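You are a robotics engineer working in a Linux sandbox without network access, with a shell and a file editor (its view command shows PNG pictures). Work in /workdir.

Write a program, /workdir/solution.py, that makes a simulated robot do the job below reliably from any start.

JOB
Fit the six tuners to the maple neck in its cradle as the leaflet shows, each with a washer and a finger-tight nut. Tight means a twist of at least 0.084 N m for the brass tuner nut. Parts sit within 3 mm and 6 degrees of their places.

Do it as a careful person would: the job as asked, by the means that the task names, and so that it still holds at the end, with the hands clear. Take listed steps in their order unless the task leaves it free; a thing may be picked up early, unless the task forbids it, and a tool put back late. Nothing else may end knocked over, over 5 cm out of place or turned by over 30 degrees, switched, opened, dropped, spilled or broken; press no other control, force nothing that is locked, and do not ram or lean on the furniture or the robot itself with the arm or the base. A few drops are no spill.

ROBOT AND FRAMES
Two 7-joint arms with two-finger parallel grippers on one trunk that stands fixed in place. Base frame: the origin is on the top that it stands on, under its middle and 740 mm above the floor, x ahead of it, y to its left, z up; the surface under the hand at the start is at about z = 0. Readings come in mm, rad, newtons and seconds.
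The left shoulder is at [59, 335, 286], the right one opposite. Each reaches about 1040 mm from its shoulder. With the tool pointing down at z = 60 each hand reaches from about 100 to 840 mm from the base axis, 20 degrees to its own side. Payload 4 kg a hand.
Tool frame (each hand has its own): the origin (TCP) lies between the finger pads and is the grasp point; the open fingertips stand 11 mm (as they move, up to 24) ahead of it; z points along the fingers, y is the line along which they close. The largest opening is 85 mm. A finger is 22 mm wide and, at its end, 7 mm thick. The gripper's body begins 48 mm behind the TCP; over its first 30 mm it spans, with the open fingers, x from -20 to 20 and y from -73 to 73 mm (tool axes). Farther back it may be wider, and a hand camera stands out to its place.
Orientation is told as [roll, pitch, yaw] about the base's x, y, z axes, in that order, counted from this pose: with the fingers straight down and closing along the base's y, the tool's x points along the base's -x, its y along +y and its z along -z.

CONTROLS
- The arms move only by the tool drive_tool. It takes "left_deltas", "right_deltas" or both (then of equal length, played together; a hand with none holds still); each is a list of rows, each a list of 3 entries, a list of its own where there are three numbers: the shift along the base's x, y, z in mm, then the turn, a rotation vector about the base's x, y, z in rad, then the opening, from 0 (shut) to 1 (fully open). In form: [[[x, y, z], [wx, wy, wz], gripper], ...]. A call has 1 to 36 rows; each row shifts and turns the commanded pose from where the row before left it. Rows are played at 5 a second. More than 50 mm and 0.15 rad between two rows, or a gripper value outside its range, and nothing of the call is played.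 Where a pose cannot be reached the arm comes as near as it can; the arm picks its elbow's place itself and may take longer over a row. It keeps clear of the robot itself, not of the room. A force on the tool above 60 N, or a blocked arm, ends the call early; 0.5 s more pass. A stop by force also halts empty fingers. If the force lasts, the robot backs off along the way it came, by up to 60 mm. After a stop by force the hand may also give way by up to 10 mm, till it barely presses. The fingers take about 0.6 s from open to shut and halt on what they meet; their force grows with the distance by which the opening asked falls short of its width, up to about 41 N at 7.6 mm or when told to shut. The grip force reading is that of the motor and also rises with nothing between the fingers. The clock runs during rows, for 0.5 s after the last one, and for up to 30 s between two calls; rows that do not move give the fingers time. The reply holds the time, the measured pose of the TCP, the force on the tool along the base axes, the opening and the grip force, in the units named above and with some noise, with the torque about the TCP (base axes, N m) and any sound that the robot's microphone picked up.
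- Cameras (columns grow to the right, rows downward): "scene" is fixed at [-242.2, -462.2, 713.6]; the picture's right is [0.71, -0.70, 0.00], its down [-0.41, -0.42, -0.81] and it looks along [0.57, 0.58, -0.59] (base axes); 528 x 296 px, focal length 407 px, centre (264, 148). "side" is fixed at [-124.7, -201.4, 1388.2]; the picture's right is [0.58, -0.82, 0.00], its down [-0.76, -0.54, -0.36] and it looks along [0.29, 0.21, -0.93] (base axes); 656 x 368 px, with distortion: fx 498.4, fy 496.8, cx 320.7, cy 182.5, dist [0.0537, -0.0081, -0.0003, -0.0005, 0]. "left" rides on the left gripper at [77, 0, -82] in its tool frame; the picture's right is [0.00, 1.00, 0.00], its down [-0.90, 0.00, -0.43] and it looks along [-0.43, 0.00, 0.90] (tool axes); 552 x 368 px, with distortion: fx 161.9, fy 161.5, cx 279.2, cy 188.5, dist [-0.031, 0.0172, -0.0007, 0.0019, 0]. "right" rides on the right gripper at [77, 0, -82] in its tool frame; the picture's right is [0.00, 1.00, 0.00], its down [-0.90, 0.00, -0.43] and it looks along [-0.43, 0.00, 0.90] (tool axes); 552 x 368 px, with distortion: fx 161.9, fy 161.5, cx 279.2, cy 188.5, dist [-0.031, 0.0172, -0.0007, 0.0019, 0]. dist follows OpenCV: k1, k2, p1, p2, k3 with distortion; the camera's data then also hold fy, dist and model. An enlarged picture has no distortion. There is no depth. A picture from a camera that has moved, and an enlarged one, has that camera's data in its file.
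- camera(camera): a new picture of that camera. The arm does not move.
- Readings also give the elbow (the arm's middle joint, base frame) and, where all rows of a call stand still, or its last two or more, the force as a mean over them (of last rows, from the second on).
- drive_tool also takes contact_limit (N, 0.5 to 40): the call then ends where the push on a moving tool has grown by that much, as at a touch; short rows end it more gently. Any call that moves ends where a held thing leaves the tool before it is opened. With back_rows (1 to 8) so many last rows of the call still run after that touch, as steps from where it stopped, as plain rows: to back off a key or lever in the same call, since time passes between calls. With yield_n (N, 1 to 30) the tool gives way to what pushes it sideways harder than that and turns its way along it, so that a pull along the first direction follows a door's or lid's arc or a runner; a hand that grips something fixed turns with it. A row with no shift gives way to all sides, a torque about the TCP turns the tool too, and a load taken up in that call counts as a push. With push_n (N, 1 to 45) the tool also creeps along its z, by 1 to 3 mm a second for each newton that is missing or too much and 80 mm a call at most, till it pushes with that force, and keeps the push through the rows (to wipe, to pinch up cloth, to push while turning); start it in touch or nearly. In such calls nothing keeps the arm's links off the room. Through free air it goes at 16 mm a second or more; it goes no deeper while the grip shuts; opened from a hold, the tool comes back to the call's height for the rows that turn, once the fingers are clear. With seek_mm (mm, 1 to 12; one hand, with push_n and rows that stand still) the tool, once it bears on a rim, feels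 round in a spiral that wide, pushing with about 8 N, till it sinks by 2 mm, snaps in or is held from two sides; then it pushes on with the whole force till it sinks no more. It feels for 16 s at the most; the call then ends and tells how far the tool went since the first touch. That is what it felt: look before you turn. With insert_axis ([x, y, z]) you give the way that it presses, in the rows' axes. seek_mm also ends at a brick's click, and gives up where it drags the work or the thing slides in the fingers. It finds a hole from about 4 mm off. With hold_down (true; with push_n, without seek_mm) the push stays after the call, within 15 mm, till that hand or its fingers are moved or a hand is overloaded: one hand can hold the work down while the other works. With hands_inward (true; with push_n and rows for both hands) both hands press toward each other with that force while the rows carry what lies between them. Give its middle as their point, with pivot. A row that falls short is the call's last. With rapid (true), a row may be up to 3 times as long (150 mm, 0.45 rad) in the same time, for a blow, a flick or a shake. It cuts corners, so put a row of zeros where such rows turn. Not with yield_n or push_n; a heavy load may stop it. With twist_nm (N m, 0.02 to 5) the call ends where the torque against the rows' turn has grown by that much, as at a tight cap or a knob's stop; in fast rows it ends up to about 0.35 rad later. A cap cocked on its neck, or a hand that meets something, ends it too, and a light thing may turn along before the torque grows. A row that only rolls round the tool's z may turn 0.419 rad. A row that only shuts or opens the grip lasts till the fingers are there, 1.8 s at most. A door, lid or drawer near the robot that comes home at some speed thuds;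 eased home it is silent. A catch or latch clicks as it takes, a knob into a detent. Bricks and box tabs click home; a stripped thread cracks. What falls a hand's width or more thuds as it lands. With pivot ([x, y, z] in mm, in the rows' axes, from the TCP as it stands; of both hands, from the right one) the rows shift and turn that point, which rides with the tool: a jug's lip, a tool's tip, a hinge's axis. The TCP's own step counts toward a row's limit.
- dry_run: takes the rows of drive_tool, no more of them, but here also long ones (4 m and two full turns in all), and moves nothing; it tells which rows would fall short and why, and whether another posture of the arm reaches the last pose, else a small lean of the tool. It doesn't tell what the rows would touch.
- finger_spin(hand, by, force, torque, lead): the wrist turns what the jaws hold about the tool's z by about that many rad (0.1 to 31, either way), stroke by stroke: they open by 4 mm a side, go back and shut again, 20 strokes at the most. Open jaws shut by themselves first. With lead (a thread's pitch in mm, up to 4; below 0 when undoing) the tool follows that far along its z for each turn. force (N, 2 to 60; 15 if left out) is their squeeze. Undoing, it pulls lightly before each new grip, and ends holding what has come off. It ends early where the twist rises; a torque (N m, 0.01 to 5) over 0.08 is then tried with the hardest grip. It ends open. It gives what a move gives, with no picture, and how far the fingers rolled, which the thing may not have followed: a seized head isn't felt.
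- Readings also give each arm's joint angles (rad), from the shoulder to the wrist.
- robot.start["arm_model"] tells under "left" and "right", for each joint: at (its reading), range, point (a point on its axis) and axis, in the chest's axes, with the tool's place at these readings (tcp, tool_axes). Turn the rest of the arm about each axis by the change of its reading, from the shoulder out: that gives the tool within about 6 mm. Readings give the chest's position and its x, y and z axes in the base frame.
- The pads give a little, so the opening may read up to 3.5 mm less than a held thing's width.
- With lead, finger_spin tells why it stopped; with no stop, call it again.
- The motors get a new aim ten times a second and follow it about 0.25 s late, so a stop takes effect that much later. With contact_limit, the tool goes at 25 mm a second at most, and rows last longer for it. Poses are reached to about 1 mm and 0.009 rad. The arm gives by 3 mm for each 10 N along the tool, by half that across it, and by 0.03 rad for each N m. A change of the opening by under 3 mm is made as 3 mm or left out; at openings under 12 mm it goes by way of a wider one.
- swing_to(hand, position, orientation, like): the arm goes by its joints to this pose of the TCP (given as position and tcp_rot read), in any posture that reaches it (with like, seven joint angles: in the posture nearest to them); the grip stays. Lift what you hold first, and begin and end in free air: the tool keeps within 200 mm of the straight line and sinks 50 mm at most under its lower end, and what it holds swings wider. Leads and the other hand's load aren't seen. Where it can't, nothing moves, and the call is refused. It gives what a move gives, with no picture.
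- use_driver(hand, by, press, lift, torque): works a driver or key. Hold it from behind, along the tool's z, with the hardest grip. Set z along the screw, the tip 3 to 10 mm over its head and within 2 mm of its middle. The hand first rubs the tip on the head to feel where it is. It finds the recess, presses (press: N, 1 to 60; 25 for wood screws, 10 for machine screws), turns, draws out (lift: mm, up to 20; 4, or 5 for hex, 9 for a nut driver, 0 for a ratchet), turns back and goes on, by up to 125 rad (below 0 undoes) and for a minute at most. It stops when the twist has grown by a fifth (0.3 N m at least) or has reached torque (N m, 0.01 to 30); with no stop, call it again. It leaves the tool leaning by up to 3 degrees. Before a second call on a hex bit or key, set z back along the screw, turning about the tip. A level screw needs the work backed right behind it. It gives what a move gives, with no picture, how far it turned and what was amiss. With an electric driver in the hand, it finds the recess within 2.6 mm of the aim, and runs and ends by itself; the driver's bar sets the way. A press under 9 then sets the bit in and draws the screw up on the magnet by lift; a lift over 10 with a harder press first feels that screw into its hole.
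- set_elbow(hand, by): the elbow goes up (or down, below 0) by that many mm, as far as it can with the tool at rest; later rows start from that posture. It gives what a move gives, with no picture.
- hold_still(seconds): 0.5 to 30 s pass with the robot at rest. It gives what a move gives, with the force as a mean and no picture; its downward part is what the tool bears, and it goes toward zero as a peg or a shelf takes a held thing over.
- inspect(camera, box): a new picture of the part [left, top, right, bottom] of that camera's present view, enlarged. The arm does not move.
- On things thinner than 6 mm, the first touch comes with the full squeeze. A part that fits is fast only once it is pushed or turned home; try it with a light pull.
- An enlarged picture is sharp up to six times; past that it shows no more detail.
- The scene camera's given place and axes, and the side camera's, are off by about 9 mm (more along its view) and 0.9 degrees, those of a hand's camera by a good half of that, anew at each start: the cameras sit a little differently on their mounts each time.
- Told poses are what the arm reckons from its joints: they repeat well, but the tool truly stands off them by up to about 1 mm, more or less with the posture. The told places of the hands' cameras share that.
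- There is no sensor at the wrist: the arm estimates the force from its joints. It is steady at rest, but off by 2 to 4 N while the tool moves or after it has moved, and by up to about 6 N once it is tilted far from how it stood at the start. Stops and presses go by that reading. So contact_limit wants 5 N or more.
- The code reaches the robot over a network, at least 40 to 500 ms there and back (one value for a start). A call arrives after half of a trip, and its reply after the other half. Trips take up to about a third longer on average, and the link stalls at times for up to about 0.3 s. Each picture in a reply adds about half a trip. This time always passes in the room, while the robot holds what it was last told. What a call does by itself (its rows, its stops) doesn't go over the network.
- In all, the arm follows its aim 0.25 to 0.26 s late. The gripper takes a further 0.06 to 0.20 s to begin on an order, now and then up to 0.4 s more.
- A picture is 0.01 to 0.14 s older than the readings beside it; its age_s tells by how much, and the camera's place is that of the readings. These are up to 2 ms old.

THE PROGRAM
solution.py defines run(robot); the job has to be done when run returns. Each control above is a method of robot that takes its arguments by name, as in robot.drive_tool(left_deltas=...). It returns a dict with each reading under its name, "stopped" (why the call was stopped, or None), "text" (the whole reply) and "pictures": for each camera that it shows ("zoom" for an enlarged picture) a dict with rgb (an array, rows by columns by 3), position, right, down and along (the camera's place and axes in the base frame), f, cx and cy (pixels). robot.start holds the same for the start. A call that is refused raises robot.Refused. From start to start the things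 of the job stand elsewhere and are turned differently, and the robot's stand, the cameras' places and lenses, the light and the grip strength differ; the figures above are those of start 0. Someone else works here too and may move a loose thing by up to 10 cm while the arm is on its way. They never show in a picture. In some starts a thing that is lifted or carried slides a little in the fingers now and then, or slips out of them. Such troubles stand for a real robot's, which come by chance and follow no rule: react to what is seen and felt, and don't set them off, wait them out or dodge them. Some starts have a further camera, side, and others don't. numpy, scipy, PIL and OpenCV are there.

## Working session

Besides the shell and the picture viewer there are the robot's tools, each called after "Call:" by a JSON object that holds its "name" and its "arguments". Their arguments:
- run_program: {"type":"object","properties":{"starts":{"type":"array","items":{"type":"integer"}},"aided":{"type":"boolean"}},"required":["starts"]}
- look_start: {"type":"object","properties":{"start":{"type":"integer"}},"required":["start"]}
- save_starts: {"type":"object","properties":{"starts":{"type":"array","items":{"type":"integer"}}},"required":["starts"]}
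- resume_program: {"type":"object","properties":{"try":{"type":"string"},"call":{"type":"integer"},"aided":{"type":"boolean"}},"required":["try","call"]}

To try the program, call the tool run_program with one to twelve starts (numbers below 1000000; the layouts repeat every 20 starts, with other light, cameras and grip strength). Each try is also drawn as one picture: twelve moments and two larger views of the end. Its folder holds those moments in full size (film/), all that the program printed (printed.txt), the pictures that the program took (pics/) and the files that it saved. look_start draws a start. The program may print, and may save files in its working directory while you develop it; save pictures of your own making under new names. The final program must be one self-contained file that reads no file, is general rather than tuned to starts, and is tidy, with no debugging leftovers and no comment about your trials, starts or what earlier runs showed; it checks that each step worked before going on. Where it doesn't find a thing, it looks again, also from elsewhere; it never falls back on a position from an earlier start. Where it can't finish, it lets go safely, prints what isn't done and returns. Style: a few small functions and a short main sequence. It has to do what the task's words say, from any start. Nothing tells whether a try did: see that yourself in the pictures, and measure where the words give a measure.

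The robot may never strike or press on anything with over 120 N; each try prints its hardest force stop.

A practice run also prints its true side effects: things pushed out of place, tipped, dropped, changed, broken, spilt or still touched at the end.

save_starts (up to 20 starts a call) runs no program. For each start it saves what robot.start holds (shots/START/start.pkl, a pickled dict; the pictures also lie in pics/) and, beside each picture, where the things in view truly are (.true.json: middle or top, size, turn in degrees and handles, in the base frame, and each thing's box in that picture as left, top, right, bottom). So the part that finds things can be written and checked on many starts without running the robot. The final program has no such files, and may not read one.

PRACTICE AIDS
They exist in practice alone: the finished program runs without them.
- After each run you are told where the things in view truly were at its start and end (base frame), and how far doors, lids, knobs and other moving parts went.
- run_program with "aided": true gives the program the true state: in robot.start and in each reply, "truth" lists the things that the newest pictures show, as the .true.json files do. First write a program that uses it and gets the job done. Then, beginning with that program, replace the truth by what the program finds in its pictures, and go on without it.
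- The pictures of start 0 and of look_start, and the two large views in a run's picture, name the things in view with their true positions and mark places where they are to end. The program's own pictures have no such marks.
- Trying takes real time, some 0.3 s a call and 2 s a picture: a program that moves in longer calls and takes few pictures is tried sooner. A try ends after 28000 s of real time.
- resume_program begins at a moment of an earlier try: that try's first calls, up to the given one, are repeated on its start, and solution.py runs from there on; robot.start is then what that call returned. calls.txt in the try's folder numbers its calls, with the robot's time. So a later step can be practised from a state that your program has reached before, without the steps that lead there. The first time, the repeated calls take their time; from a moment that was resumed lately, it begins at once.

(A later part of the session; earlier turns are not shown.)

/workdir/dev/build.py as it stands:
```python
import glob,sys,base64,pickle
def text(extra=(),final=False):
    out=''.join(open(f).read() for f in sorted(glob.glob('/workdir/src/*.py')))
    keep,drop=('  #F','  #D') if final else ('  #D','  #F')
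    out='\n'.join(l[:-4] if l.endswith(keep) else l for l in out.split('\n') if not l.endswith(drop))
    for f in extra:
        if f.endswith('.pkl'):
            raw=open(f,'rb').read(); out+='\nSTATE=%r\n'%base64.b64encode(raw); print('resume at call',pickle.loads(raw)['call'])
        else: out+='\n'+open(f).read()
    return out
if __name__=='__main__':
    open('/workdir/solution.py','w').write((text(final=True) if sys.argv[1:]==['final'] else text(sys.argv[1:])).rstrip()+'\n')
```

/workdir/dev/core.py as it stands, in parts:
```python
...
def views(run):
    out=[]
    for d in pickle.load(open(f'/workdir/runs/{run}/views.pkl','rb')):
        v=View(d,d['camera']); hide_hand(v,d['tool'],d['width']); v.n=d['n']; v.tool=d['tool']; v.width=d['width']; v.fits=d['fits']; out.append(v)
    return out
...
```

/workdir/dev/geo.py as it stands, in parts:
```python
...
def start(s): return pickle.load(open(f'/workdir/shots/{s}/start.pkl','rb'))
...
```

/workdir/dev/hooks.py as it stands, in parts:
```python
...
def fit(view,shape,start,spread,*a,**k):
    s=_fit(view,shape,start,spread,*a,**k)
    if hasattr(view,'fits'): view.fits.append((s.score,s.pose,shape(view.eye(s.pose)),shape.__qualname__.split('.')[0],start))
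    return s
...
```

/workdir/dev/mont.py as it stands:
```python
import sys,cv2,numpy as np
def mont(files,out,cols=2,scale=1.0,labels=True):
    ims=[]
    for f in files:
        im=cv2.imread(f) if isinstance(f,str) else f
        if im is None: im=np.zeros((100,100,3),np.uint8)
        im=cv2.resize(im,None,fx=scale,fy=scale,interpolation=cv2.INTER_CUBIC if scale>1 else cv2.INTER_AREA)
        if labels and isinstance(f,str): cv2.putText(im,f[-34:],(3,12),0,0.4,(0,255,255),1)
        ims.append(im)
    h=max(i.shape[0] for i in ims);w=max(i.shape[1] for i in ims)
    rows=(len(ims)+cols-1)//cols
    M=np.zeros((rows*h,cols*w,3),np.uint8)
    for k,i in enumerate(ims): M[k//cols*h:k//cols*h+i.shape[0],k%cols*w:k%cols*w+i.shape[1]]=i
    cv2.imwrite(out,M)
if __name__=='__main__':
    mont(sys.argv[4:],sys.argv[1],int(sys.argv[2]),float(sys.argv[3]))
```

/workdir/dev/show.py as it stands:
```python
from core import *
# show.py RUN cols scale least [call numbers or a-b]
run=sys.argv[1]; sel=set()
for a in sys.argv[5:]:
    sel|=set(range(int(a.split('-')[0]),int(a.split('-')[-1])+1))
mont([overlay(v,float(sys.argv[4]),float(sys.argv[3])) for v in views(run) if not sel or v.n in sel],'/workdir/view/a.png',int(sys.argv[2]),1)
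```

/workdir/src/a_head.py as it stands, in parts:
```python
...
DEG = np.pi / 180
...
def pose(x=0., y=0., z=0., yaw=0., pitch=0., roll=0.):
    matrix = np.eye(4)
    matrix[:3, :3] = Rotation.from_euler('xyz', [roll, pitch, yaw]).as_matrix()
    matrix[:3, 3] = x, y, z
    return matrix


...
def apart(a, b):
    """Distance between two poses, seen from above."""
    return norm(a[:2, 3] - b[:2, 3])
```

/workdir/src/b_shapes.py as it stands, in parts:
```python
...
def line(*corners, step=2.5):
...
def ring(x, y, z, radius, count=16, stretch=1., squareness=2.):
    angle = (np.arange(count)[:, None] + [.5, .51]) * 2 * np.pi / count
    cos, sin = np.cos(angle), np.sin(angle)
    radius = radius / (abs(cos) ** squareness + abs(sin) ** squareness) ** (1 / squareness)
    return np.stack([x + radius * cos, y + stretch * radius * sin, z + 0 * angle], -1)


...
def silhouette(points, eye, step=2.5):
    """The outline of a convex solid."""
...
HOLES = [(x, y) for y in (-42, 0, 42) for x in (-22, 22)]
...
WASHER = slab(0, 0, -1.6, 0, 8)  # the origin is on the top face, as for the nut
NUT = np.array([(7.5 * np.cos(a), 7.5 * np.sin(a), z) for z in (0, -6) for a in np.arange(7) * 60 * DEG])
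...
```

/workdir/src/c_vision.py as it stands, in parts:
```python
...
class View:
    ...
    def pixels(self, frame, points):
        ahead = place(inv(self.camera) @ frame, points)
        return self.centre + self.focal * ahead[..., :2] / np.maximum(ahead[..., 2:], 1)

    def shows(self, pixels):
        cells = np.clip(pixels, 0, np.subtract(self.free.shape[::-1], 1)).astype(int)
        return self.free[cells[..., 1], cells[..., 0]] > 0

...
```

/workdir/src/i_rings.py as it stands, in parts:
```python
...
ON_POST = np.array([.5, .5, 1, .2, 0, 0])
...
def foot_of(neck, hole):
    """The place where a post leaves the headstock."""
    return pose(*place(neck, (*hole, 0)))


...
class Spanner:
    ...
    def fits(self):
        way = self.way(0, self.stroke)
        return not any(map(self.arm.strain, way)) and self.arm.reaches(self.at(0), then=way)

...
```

View /workdir/view/a.png

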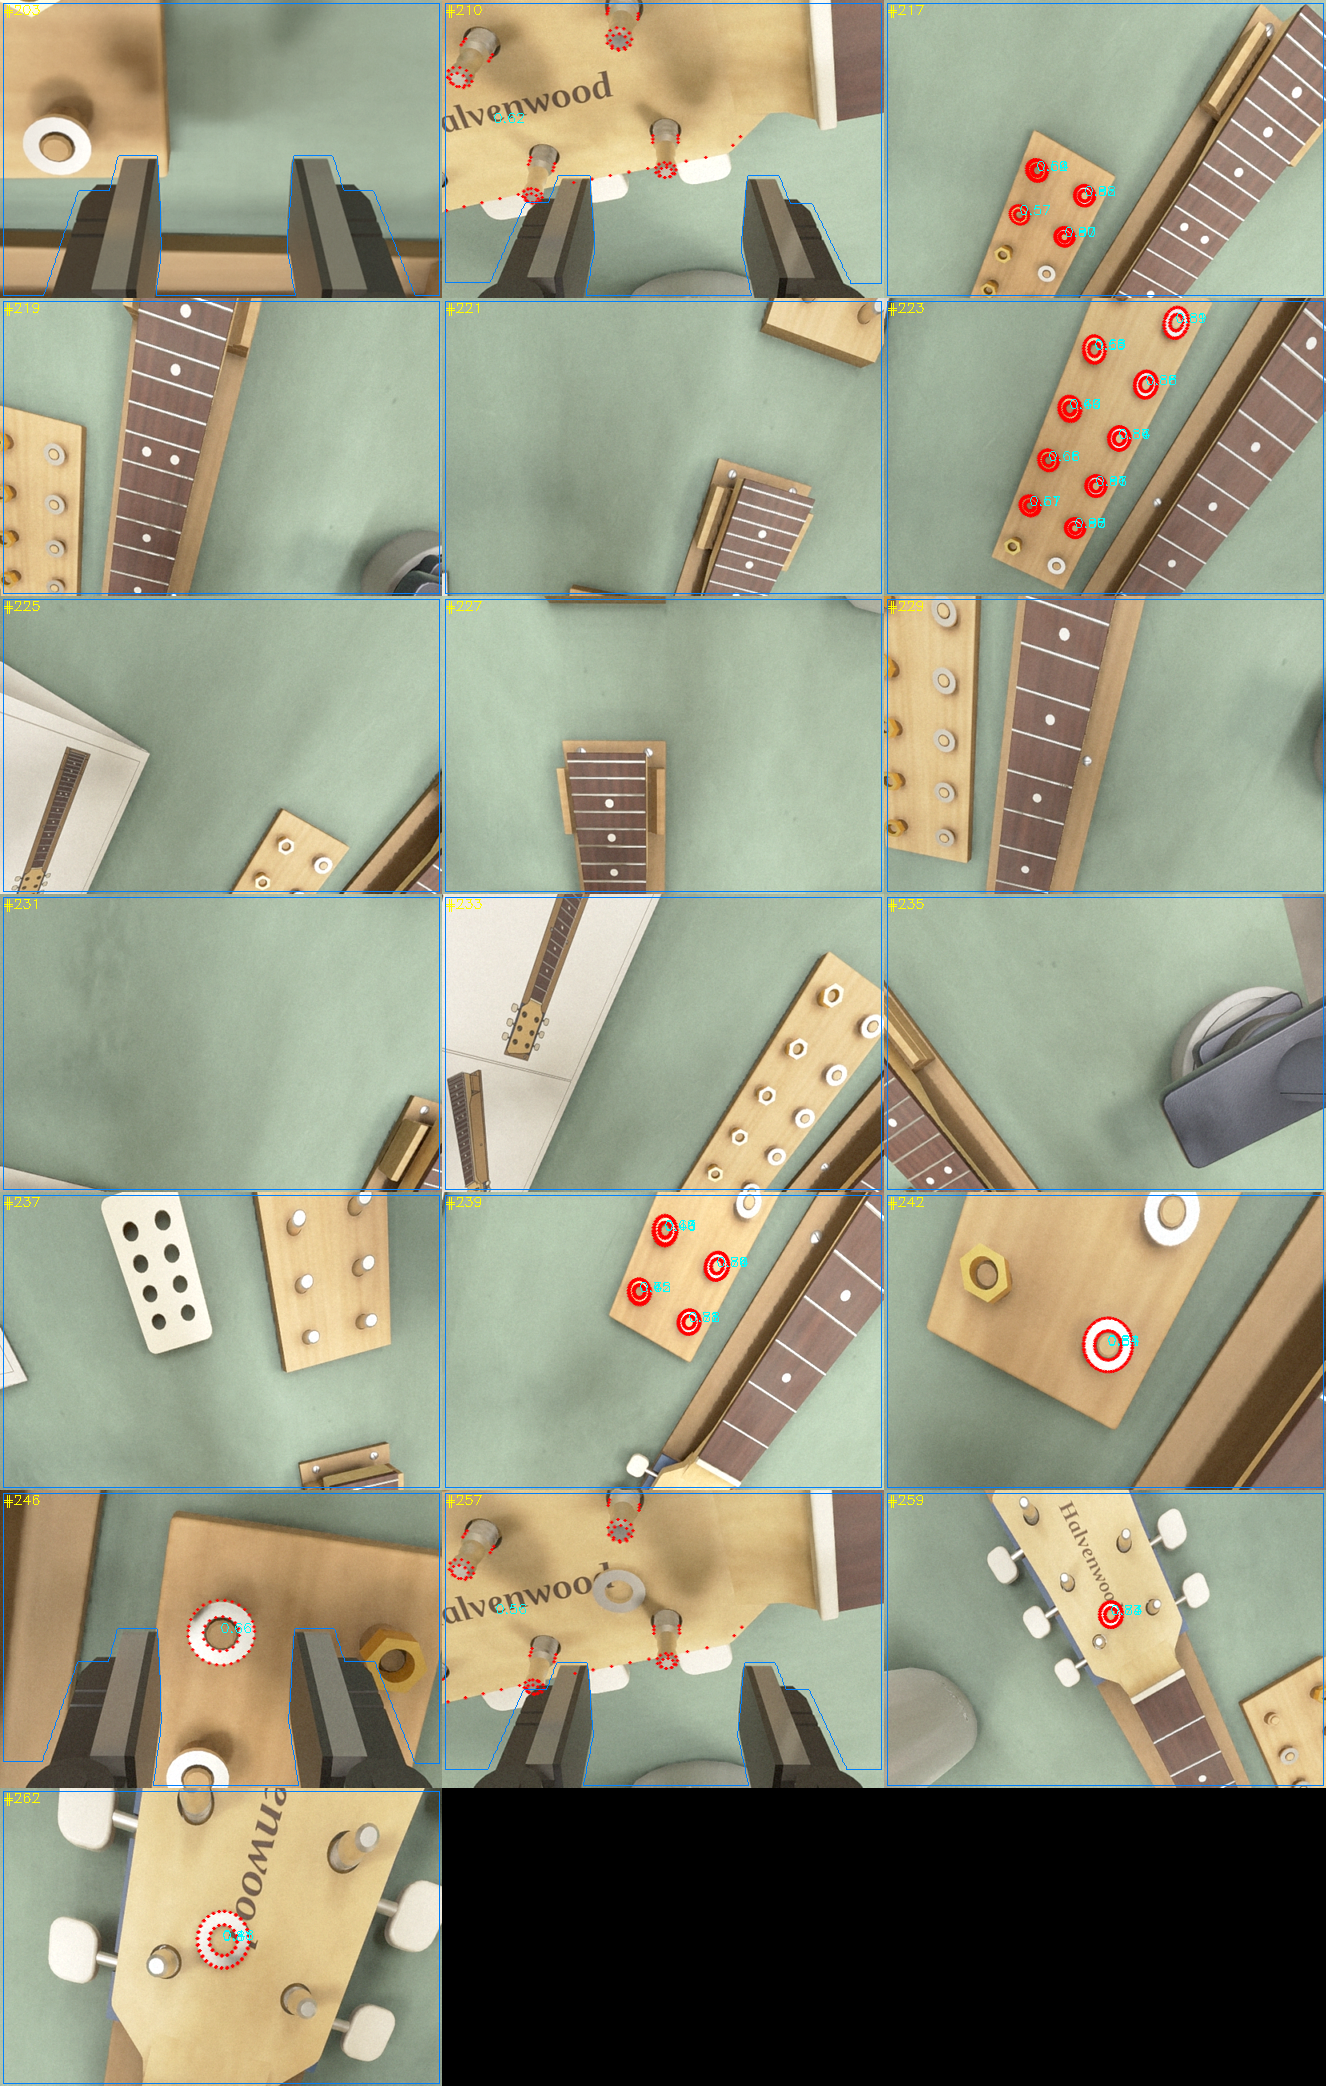

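```bash
cd /workdir; python3 - <<'E'
import pickle,glob,numpy as np
np.set_printoptions(precision=2,suppress=True,linewidth=200)
for f in sorted(glob.glob('runs/028*/calls.pkl')):
    C=pickle.load(open(f,'rb')); last=None; out=[]
    for i,(n,k,r) in enumerate(C,1):
        if n=='swing_to':
            h=k['hand']; out.append(f"  {i} {h[0]} {np.array(last[h+'_joint angles'])} w{last[h+'_gripper_width']:.0f} dt {r['t']-last['t']:.0f}")
        if 'left_joint angles' in r: last=r
    if f.split('/')[1] in('028_start0','028_start16'): out.append(f"  REFUSED {np.array(last['left_joint angles'])} {last['left_position']} {last['left_tcp_rot']}")
    print(f.split('/')[1]); print('\n'.join(out))
import json
s=pickle.load(open('shots/0/start.pkl','rb')); print(s['arm_model']['left']['range'])
E
grep -h -c "out of reach" runs/028*/log.txt | tr '\n' ' '; cat dev/geo.py | cut -c1-200 | head -40
```

```text
028_start0
  REFUSED [-0.79  0.61  1.01  1.53  2.61 -1.29 -2.68] [144.3, 801.1, 229.4] [0.002, 0.002, -1.738]
028_start1

028_start16
  REFUSED [ 1.1  -0.67  2.1   1.51  0.58  1.31 -0.46] [143.0, 802.8, 230.6] [0.005, -0.007, -1.74]
028_start17

028_start2

028_start3
  137 l [-3.06 -0.31 -1.55  2.08 -0.35  1.09  0.33] w85 dt 5
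028_start4

028_start5
  600 l [ 1.03 -0.77  1.89  1.52  0.73  1.39 -0.59] w24 dt 7
028_start6
  214 l [ 1.   -1.05  1.48  1.54  1.06  1.67 -0.85] w85 dt 7
028_start7
  527 l [ 1.03 -1.13  1.36  1.52  1.13  1.78 -0.9 ] w24 dt 7
028_start8
  6 l [ 1.18 -0.59  2.28  1.52  0.46  1.25 -0.36] w85 dt 8
  25 l [-1.32  0.47  0.11  1.51 -0.05  1.17  0.04] w85 dt 1
028_start9
  178 l [-0.79  0.62  1.02  1.52 -0.54  1.3   0.47] w85 dt 3
[[-3.05433, 3.05433], [-2.19911, 2.19911], [-3.05433, 3.05433], [0.03491, 2.53073], [-3.05433, 3.05433], [-2.04204, 2.04204], [-3.05433, 3.05433]]
0 0 0 0 0 5 0 0 1 1 2 0 import numpy as np, cv2, pickle, json
def axes(p): return np.array([p['right'],p['down'],p['along']],float)
def project(p,P):
    q=(np.asarray(P,float)-p['position'])@axes(p).T
    x,y=q[...,0]/q[...,2],q[...,1]/q[...,2]
    if 'dist' in p:
        k1,k2,p1,p2,k3=p['dist']; r2=x*x+y*y; s=1+k1*r2+k2*r2*r2+k3*r2**3
        x,y=x*s+2*p1*x*y+p2*(r2+2*x*x),y*s+p1*(r2+2*y*y)+2*p2*x*y
    return np.stack([p['f']*x+p['cx'],p.get('fy',p['f'])*y+p['cy']],-1),q[...,2]
def ortho(p,x0,x1,y0,y1,z,res):
    # picture with up=+x, left=+y
    X,Y=np.meshgrid(np.arange(x1,x0,-res),np.arange(y1,y0,-res),indexing='ij')
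    uv,d=project(p,np.stack([X,Y,np.full_like(X,z)],-1))
    uv[d<1]=-99
    return cv2.remap(p['rgb'],uv[...,0].astype('f4')-.5,uv[...,1].astype('f4')-.5,cv2.INTER_LINEAR),X,Y
def truth(s):
    seen={}
    for c in ['scene','side','left','right']:
        try: d=json.load(open(f'/workdir/shots/{s}/pics/000_{c}.true.json'))
        except: continue
        for t in d['things']: seen[(t['name'],tuple(t['centre']))]=t
    return list(seen.values())
def start(s): return pickle.load(open(f'/workdir/shots/{s}/start.pkl','rb'))
def grid(p,x0,x1,y0,y1,z,res=0.125,step=10):
    im,X,Y=ortho(p,float(x0),x1,float(y0),y1,z,res); im=im[...,::-1].copy()
    for x in range(int(np.ceil(x0/step))*step,int(x1),step):
        r=int((x1-x)/res); cv2.line(im,(0,r),(12,r),(0,255,255),1); cv2.putText(im,str(x),(14,r+4),0,.35,(0,255,255),1)
        for y in range(int(np.ceil(y0/step))*step,int(y1),step): cv2.circle(im,(int((y1-y)/res),r),1,(0,0,255),-1)
    for y in range(int(np.ceil(y0/step))*step,int(y1),step):
        c=int((y1-y)/res); cv2.line(im,(c,0),(c,12),(0,255,255),1); cv2.putText(im,str(y),(c-10,24),0,.35,(0,255,255),1)
    return im
def log(run): return pickle.load(open(f'/workdir/runs/{run}/log.pkl','rb'))
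```

```bash
cd /workdir; cat > dev/scores.py <<'E'
import sys,glob,re,collections,numpy as np
for f in sorted(glob.glob(f'/workdir/runs/{sys.argv[1]}*/log.txt'),key=lambda f:int(re.findall(r'start(\d+)',f)[0])):
    S=collections.defaultdict(list); ph=''
    for l in open(f):
        m=re.match(r'(tuner|washer|nut|neck|restand) ',l)
        if m: ph=m.group(1)[:2]
        for name,v in re.findall(r'(pick|in hand|nest|set|washer on post|nut on post|neck near|neck) (0\.\d\d)',l):
            S[(ph+'.' if name in('pick','in hand','set') else '')+name.replace(' on post','P').replace('in hand','hand')].append(float(v))
    print(re.findall(r'start(\d+)',f)[0],' '.join(f'{k} {100*min(v):.0f}-{100*max(v):.0f}' for k,v in S.items()))
E
python3 dev/scores.py 028; grep -n -B4 "tuner has slid" runs/028_start9/log.txt | cut -c1-150; cd dev; python3 show.py 028_start9 3 .9 .3 158-170
```

```text
0 nest 56-84 tu.pick 60-74 tu.hand 72-72 tu.set 77-77
1 nest 56-82 tu.pick 5-77 tu.hand 66-77 tu.set 70-81 neck 34-87 neck near 92-92 ne.hand 87-89 ne.set 80-80 wa.pick 76-81 wa.hand 69-83 washerP 55-62 nu.pick 77-84 nu.hand 73-79 nutP 62-83
2 nest 54-82 tu.pick 4-74 tu.hand 60-75 tu.set 64-77 neck 38-90 neck near 89-89 ne.hand 85-89 ne.set 77-77 wa.pick 68-78 wa.hand 71-78 washerP 50-56 nu.pick 68-75 nu.hand 63-77 nutP 54-80
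3 nest 70-83 tu.pick 53-72 tu.hand 76-76 tu.set 77-77
4 nest 53-76 tu.pick 64-71 tu.hand 57-67 tu.set 64-74 neck 34-82 neck near 81-81 ne.hand 80-81 ne.set 72-72 wa.pick 72-76 wa.hand 61-71 washerP 50-58 nu.pick 65-68 nu.hand 67-78 nutP 52-75
5 nest 57-81 tu.pick 56-73 tu.hand 53-73 tu.set 59-77 neck 22-85 neck near 85-85 ne.hand 83-85 ne.set 70-70 wa.pick 65-78 wa.hand 57-81 washerP 51-60 nu.pick 55-74 nu.hand 65-86 nutP 40-83
6 nest 44-79 tu.pick 60-71 tu.hand 58-69 tu.set 66-71 neck 56-83 neck near 86-86 ne.hand 80-85 ne.set 74-74 wa.pick 7-74 washerP 20-22
7 nest 51-80 tu.pick 60-74 tu.hand 51-74 tu.set 61-76 neck 31-84 neck near 82-82 ne.hand 80-81 ne.set 74-74 wa.pick 73-77 wa.hand 67-82 washerP 37-60 nu.pick 67-75 nu.hand 66-84 nutP 52-80
8 
9 nest 39-84 tu.pick 50-74 tu.hand 35-68 tu.set 58-77 neck 88-88 neck near 90-90
16 nest 78-78 tu.pick 74-74
17 nest 54-84 tu.pick 69-78 tu.hand 73-81 tu.set 72-80 neck 33-89 neck near 92-92 ne.hand 90-91 ne.set 77-77 wa.pick 76-83 wa.hand 60-81 washerP 53-64 nu.pick 75-80 nu.hand 74-86 nutP 61-81
48-tuner [383.51 438.09   0.    27.61] left [120.  27.] [184.24 296.92  14.   179.98]
49-   pick 0.50 [-1.35 -0.38  0.   -0.1   0.    0.  ]
50-   width 9.2
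51-   in hand 0.35 [-0.74 -3.75 -0.04 -4.48  0.01 -0.  ] nest 0.71 [ 0.49 -0.17  0.21]
52:Setback: a tuner has slid in the fingers.
```

View /workdir/view/a.png

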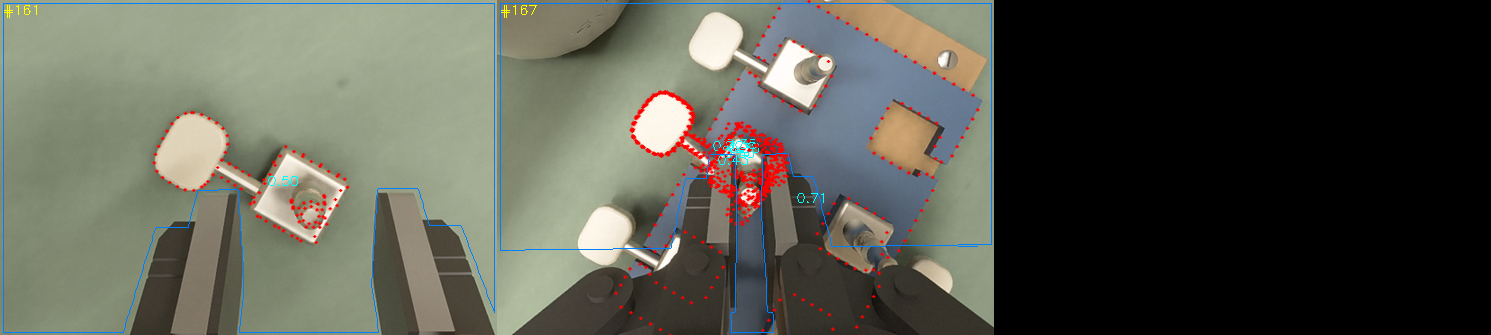

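```bash
cd /workdir/dev; cat > t17.py <<'E'
from core import *
import collections
def rim(eye): return silhouette(WASHER,eye,1.8)
def nutrim(eye): return np.concatenate([silhouette(NUT, eye, 2.5), line(*NUT[:7])])
R=collections.defaultdict(list)
for s in (1,2,4,5,7,17,6):
    run=f'028_start{s}'; V=views(run); done={'washer_shape':set(),'nut_shape':set()}
    for v in V:
        names=[f[3] for f in v.fits]
        if len(names)>2 and names[0]=='posts_shape':
            neck=v.fits[0][1]; kind=names[1]; foot=v.fits[1][4]
            hole=min(HOLES,key=lambda h:apart(foot_of(neck,h),foot))
            if s!=6: done[kind].add(hole)
            for h in HOLES:
                f=foot_of(neck,h); px=v.pixels(f,ring(0,0,0,9)[:,0])
                if not v.shows(px).all(): continue
                if h!=hole and h in done[kind]: continue
                if kind=='washer_shape':
                    for nm,sh in(('full',washer_shape),('rim',rim)):
                        sc=max(fit(v,sh,f@pose(0,0,1.6+z),ON_POST,1).score for z in(0,4,8))
                        R[kind,nm,h in done[kind]].append(sc)
                else:
                    for nm,sh in(('full',nut_shape),('rim',nutrim)):
                        sc=max(fit(v,sh,f@pose(0,0,7.6+z,t*DEG),ON_POST,1).score for z in(0,2.5,5,7.5) for t in(0,20,40))
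                        R[kind,nm,h in done[kind]].append(sc)
for k in sorted(R): print(k,len(R[k]),np.percentile(R[k],[0,5,50,95,100]))
E
time python3 t17.py | cut -c1-150
```

```text
('nut_shape', 'full', False) 125 [0.09 0.13 0.19 0.28 0.32]
('nut_shape', 'full', True) 151 [0.4  0.49 0.64 0.8  0.83]
('nut_shape', 'rim', False) 125 [0.1  0.12 0.22 0.31 0.35]
('nut_shape', 'rim', True) 151 [0.36 0.48 0.64 0.85 0.87]
('washer_shape', 'full', False) 34 [0.14 0.15 0.19 0.23 0.24]
('washer_shape', 'full', True) 36 [0.37 0.47 0.56 0.62 0.64]
('washer_shape', 'rim', False) 34 [0.09 0.1  0.12 0.16 0.19]
('washer_shape', 'rim', True) 36 [0.3  0.48 0.58 0.67 0.69]
real	1m1.228s
user	1m0.678s
sys	0m0.616s
```

```bash
cd /workdir; cat > dev/sub.py <<'E'
def sub(f,*pairs):
    p=f'/workdir/src/{f}.py'; s=open(p).read()
    for a,b in pairs:
        assert s.count(a)==1,(f,a,s.count(a)); s=s.replace(a,b)
    open(p,'w').write(s)
def between(f,a,b,new):
    p=f'/workdir/src/{f}.py'; s=open(p).read()
    i=s.index(a); j=s.index(b,i) if b else len(s)
    open(p,'w').write(s[:i]+new+s[j:])
E
python3 -c "
import pickle
s=pickle.load(open('/workdir/shots/0/start.pkl','rb')); m=s['arm_model']['left']; print({k:v for k,v in m.items() if k!='range'}, s['left_position'], s['chest position'])" | cut -c1-1200
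```

```text
{'at': [-0.23213, 0.25918, -0.73286, 1.68704, 0.18099, 1.26519, 2.60298], 'point': [[60.0, 330.0, -128.3], [58.8, 335.2, 0.0], [109.8, 353.8, 203.4], [159.3, 360.7, 407.8], [327.0, 253.1, 346.1], [413.6, 201.1, 314.2], [413.4, 201.0, 146.8]], 'axis': [[0.0, 0.0, -1.0], [-0.23, 0.9732, 0.0], [0.2494, 0.059, 0.9666], [0.4584, 0.8721, -0.1715], [0.8184, -0.4894, -0.3013], [0.5132, 0.8582, 0.0001], [-0.0003, 0.0003, -1.0]], 'slides': [False, False, False, False, False, False, False], 'tcp': [413.4, 201.1, 4.7], 'tool_axes': [[-1.0, 0.0004, 0.0003], [0.0004, 1.0, 0.0003], [-0.0003, 0.0003, -1.0]]} [413.3, 201.2, 290.3] [0.2, -0.2, 285.8]
```

```bash
cd /workdir; ls; ls src dev runs | head -120; wc -l src/*; cat dev/sub.py
```

```text
dev
pics
runs
shots
solution.py
src
start0
view
dev:
build.py
calls.py
core.py
e1.py
e2.py
e3.py
e4.py
e5.py
e6.py
e7.py
e8.py
e9.py
fing.py
fitlib.py
geo.py
hooks.py
logview.py
m1.py
m2.py
mont.py
nestfit.pkl
nestfit.py
scores.py
short.sh
show.py
sub.py
t1.py
t10.py
t11.py
t12.py
t13.py
t14.py
t15.py
t16.py
t17.py
t2.py
t3.py
t4.py
t5.py
t6.py
t7.py
t8.py
t9.py
xlib.py

runs:
002_start0
003_start0
004_start0
005_start1
005_start11
005_start17
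005_start18
005_start3
005_start4
005_start5
005_start7
006_start17
007_start0
007_start17
008_start17
009_start0
009_start16
010_start0
010_start17
011_start0
011_start17
012_start0
012_start17
013_start17
013_start2
013_start3
014_start3
015_start3
016_start3
017_start3
018_start3
019_start3
020_start2
021_start2
022_start2
023_start2
024_start2
025_start1
025_start4
025_start5
025_start7
026_start2
027_start7
028_start0
028_start1
028_start16
028_start17
028_start2
028_start3
028_start4
028_start5
028_start6
028_start7
028_start8
028_start9

src:
a_head.py
b_shapes.py
c_vision.py
d_arm.py
e_bench.py
f_find.py
g_tuners.py
h_neck.py
i_rings.py
j_main.py
   57 src/a_head.py
  160 src/b_shapes.py
  123 src/c_vision.py
  225 src/d_arm.py
  134 src/e_bench.py
  102 src/f_find.py
  187 src/g_tuners.py
  153 src/h_neck.py
  263 src/i_rings.py
   26 src/j_main.py
 1430 total
def sub(f,*pairs):
    p=f'/workdir/src/{f}.py'; s=open(p).read()
    for a,b in pairs:
        assert s.count(a)==1,(f,a,s.count(a)); s=s.replace(a,b)
    open(p,'w').write(s)
def between(f,a,b,new):
    p=f'/workdir/src/{f}.py'; s=open(p).read()
    i=s.index(a); j=s.index(b,i) if b else len(s)
    open(p,'w').write(s[:i]+new+s[j:])
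```

```bash
cd /workdir; cat src/a_head.py src/b_shapes.py
```

```text
"""Fits six tuners to a guitar neck: tuners into the nest, neck over the posts, washers, nuts.

Lengths are in mm, angles in rad, and poses are 4 x 4 matrices in the base frame. Things are found
by laying the edges of their shapes over the pictures of the hand cameras.
"""
import itertools
from collections import namedtuple
from contextlib import suppress

import cv2
import numpy as np
from numpy.linalg import inv, norm
from scipy import fft, ndimage
from scipy.spatial.transform import Rotation

DEG = np.pi / 180
UP = np.array([0., 0., 1.])


class Trouble(Exception):
    """A step did not work out."""


# ---------------------------------------------------------------- poses

def pose(x=0., y=0., z=0., yaw=0., pitch=0., roll=0.):
    matrix = np.eye(4)
    matrix[:3, :3] = Rotation.from_euler('xyz', [roll, pitch, yaw]).as_matrix()
    matrix[:3, 3] = x, y, z
    return matrix


def place(frame, points):
    return np.asarray(points, float) @ frame[:3, :3].T + frame[:3, 3]


def moved(frame, by):
    return pose(*by) @ frame


def yaw_of(frame):
    return np.arctan2(-frame[0, 1], frame[1, 1])


def turn_between(a, b):
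    return Rotation.from_matrix(b[:3, :3] @ a[:3, :3].T).as_rotvec()


def lean(frame):
    """The angle between a pose's z axis and the vertical."""
    return np.arccos(np.clip(frame[2, 2], -1, 1))


def apart(a, b):
    """Distance between two poses, seen from above."""
    return norm(a[:2, 3] - b[:2, 3])


# ---------------------------------------------------------------- shapes
# A shape takes the eye's place in its own frame and gives its edges: pairs of close points.

def line(*corners, step=2.5):
    edges = []
    for a, b in zip(np.array(corners[:-1], float), np.array(corners[1:], float)):
        count = max(1, round(norm(b - a) / step))
        at = a + np.outer((np.arange(count) + 1) / (count + 1), b - a)
        edges.append(np.stack([at, at + .1 * (b - a) / norm(b - a)], 1))
    return np.concatenate(edges)


def flat(corners, z, step=2.5):
    return line(*[(x, y, z) for x, y in corners], step=step)


def ring(x, y, z, radius, count=16, stretch=1., squareness=2.):
    angle = (np.arange(count)[:, None] + [.5, .51]) * 2 * np.pi / count
    cos, sin = np.cos(angle), np.sin(angle)
    radius = radius / (abs(cos) ** squareness + abs(sin) ** squareness) ** (1 / squareness)
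    return np.stack([x + radius * cos, y + stretch * radius * sin, z + 0 * angle], -1)


def rod(a, b, radius, eye):
    side = np.cross(np.subtract(b, a), eye - a)
    side *= radius / norm(side)
    return np.concatenate([line(a + side, b + side), line(a - side, b - side)])


def slab(x, y, low, high, radius, bevel=0., stretch=1., squareness=2.):
    """Points on a rounded, upright solid."""
    layers = (low, radius - bevel), (low + bevel, radius), (high - bevel, radius), (high, radius - bevel)
    return np.concatenate([ring(x, y, z, size, 48, stretch, squareness)[:, 0] for z, size in layers])


def silhouette(points, eye, step=2.5):
    """The outline of a convex solid."""
    ahead = points.mean(0) - eye
    seen = (points - eye) @ np.linalg.svd(ahead[None])[2][1:].T / ((points - eye) @ ahead)[:, None]
    hull = cv2.convexHull(np.float32(1e5 * seen), returnPoints=False).ravel()
    corners = points[np.r_[hull, hull[0]]]
    run = np.r_[0, np.cumsum(norm(np.diff(corners, axis=0), axis=1))]
    at = np.arange(step / 2, run[-1], step)[:, None] + [0, .1]
    return np.stack([np.interp(at, run, column) for column in corners.T], -1)


def both_sides(edges, axis):
    return np.concatenate([edges, edges * np.where(np.arange(3) == axis, -1, 1)])


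def finger_shape(eye):
    """The open fingers and the palm, in the tool frame."""
    side = [(10.93, y, z) for y, z in ((44.3, 0), (44.3, -27.03), (49.54, -27.03), (49.54, 7.23), (44.3, 7.23))]
    return both_sides(np.concatenate([
        line(*side[:2], step=4), line(*side[1:3], step=1.3), line(*side[2:4], step=3), line(*side[3:], step=1.7),
        line((7.6, 55.77, -16), (7.6, 55.77, -26)),
        line((-10.93, 42.85, 4), (-10.93, 42.85, -26), step=3),
        line((6, 42.85, 10.4), (-6, 42.85, 10.4), step=3),
        line((10.15, 8, -49.17), (10.15, 14.5, -49.17), step=1.1)]), 1)


def nest_shape(eye):
    """The top of the blue nest; the origin is at its middle."""
    corners = [(0, -67.5), (43, -67.5)]
    for y in (-42, 0, 42):
        corners += [(43, y - 7.9), (35.5, y - 7.9), (35.5, y - 11), (12.5, y - 11), (12.5, y + 11),
                    (35.5, y + 11), (35.5, y - 1.1), (43, y - 1.1)]
    return both_sides(flat(corners + [(43, 69.5), (0, 69.5)], 0, 5), 0)


TREBLE, BASS = 1, -1  # the side of the post that the shaft lies on
SEATS = {(side, row): pose(-22 * side, 1.5 + 42 * row, -6, np.pi * (side == TREBLE))
         for side in (TREBLE, BASS) for row in (-1, 0, 1)}  # the tuners' poses in the nest
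KEY = slab(35.2, 6, 3.1, 7.9, 8.83, .8, 1.205, 3.1)
HOUSING = slab(2, 1.5, 0, 11, 10.8, 1.3, .972, 20)
LID = flat([(12.2, -8.9), (12.2, 11.9), (-7.4, 11.9), (-7.4, -8.9), (12.2, -8.9)], 11, 3.5)
KNOB = slab(0, 0, 42.6, 44.7, 3, 1)
MIDDLE = 16, 0, 15


def tuner_body(side):
    """Key, shaft and housing; the origin is under the post and x points to the key."""
    def shape(eye):
        eye = eye * [1, side, 1]
        return np.concatenate([silhouette(KEY, eye), silhouette(HOUSING, eye, 6), LID,
                               rod((15, 6, 5.6), (26, 6, 5.6), 2.25, eye)]) * [1, side, 1]
    return shape


def post_shape(eye):
    return np.concatenate([silhouette(KNOB, eye, 1.7), ring(0, 0, 44.7, 2, 8), rod((0, 0, 26), (0, 0, 33), 4, eye)])


def tuner_shape(side):
    def shape(eye):
        return np.concatenate([tuner_body(side)(eye), post_shape(eye), rod((0, 0, 13), (0, 0, 21), 4.5, eye)])
    return shape


def fallen_shape(side, face):
    """The key, the glints on the rods, and the side of the housing at y = face, if that is up."""
    def shape(eye):
        eye = eye * [1, side, 1]
        edges = [silhouette(KEY, eye, 3), rod((0, 0, 13), (0, 0, 22), 1.9, eye),
                 rod((0, 0, 23), (0, 0, 33), 3.7, eye), rod((0, 0, 34), (0, 0, 43), 1.7, eye)]
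        if face:
            edges += [rod((14, 6, 5.6), (26, 6, 5.6), 1.3, eye),
                      line(*[(x, face, z) for x, z in ((-7.8, .8), (12, .8), (12, 10.2), (-7.8, 10.2), (-7.8, .8))])]
        else:
            edges += [line((13, -4, .8), (13, -8.5, .8), (13, -8.5, 10.2), (13, 11.5, 10.2), step=2)]
        return np.concatenate(edges) * [1, side, 1]
    return shape


def resting(side, pitch, roll, twist):
    """The pose of a tuner that has come to rest at these angles, in degrees, with its middle over the origin."""
    frame = pose(pitch=pitch * DEG, roll=side * roll * DEG) @ pose(yaw=side * twist * DEG)
    lowest = place(frame, np.concatenate([KEY, HOUSING, KNOB]) * [1, side, 1])[:, 2].min()
    return moved(frame, -np.r_[place(frame, MIDDLE)[:2], lowest])


HOLES = [(x, y) for y in (-42, 0, 42) for x in (-22, 22)]


def head_shape(eye):
    """The face of the headstock; the origin is amid the holes and y points to the tip."""
    outline = flat([(28, -68), (37, -59), (36.7, 2), (39, 73), (29, 81), (-12, 71), (-39, 61),
                    (-36.7, 2), (-37, -59), (-28, -68)], 0, 8)
    return np.concatenate([outline] + [ring(x, y, 0, 5.1, 12) for x, y in HOLES])


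def posts_shape(eye):
    """The headstock with the posts through it."""
    feet = [np.array([x, y, -25.]) for x, y in HOLES]
    return np.concatenate([head_shape(eye)[:-6 * 12]] + [post_shape(eye - foot) + foot for foot in feet])


def neck_shape(eye):
    sides = both_sides(line((21.5, -92, 14), (27.5, -537, 14), step=10), 0)
    dots = [ring(0, y, 14, 3, 8) for y in (-175.5, -234.5, -287, -334)]
    return np.concatenate([head_shape(eye), sides] + dots)


WASHER = slab(0, 0, -1.6, 0, 8)  # the origin is on the top face, as for the nut
NUT = np.array([(7.5 * np.cos(a), 7.5 * np.sin(a), z) for z in (0, -6) for a in np.arange(7) * 60 * DEG])


def washer_shape(eye):
    return np.concatenate([silhouette(WASHER, eye, 1.8), ring(0, 0, 0, 4.35)])


def nut_shape(eye):
    return np.concatenate([silhouette(NUT, eye, 2.5), line(*NUT[:7]), ring(0, 0, 0, 4.35)])


def rack_shape(eye):
    """The six washers and six nuts on their pegs; the origin is amid them."""
    pegs = itertools.product(((-21, 0, 8), (21, 4.4, 6.9)), range(-100, 101, 40))
    return np.concatenate([ring(x, y, z, radius, 10) for (x, z, rim), y in pegs for radius in (rim, 4.35)])
```

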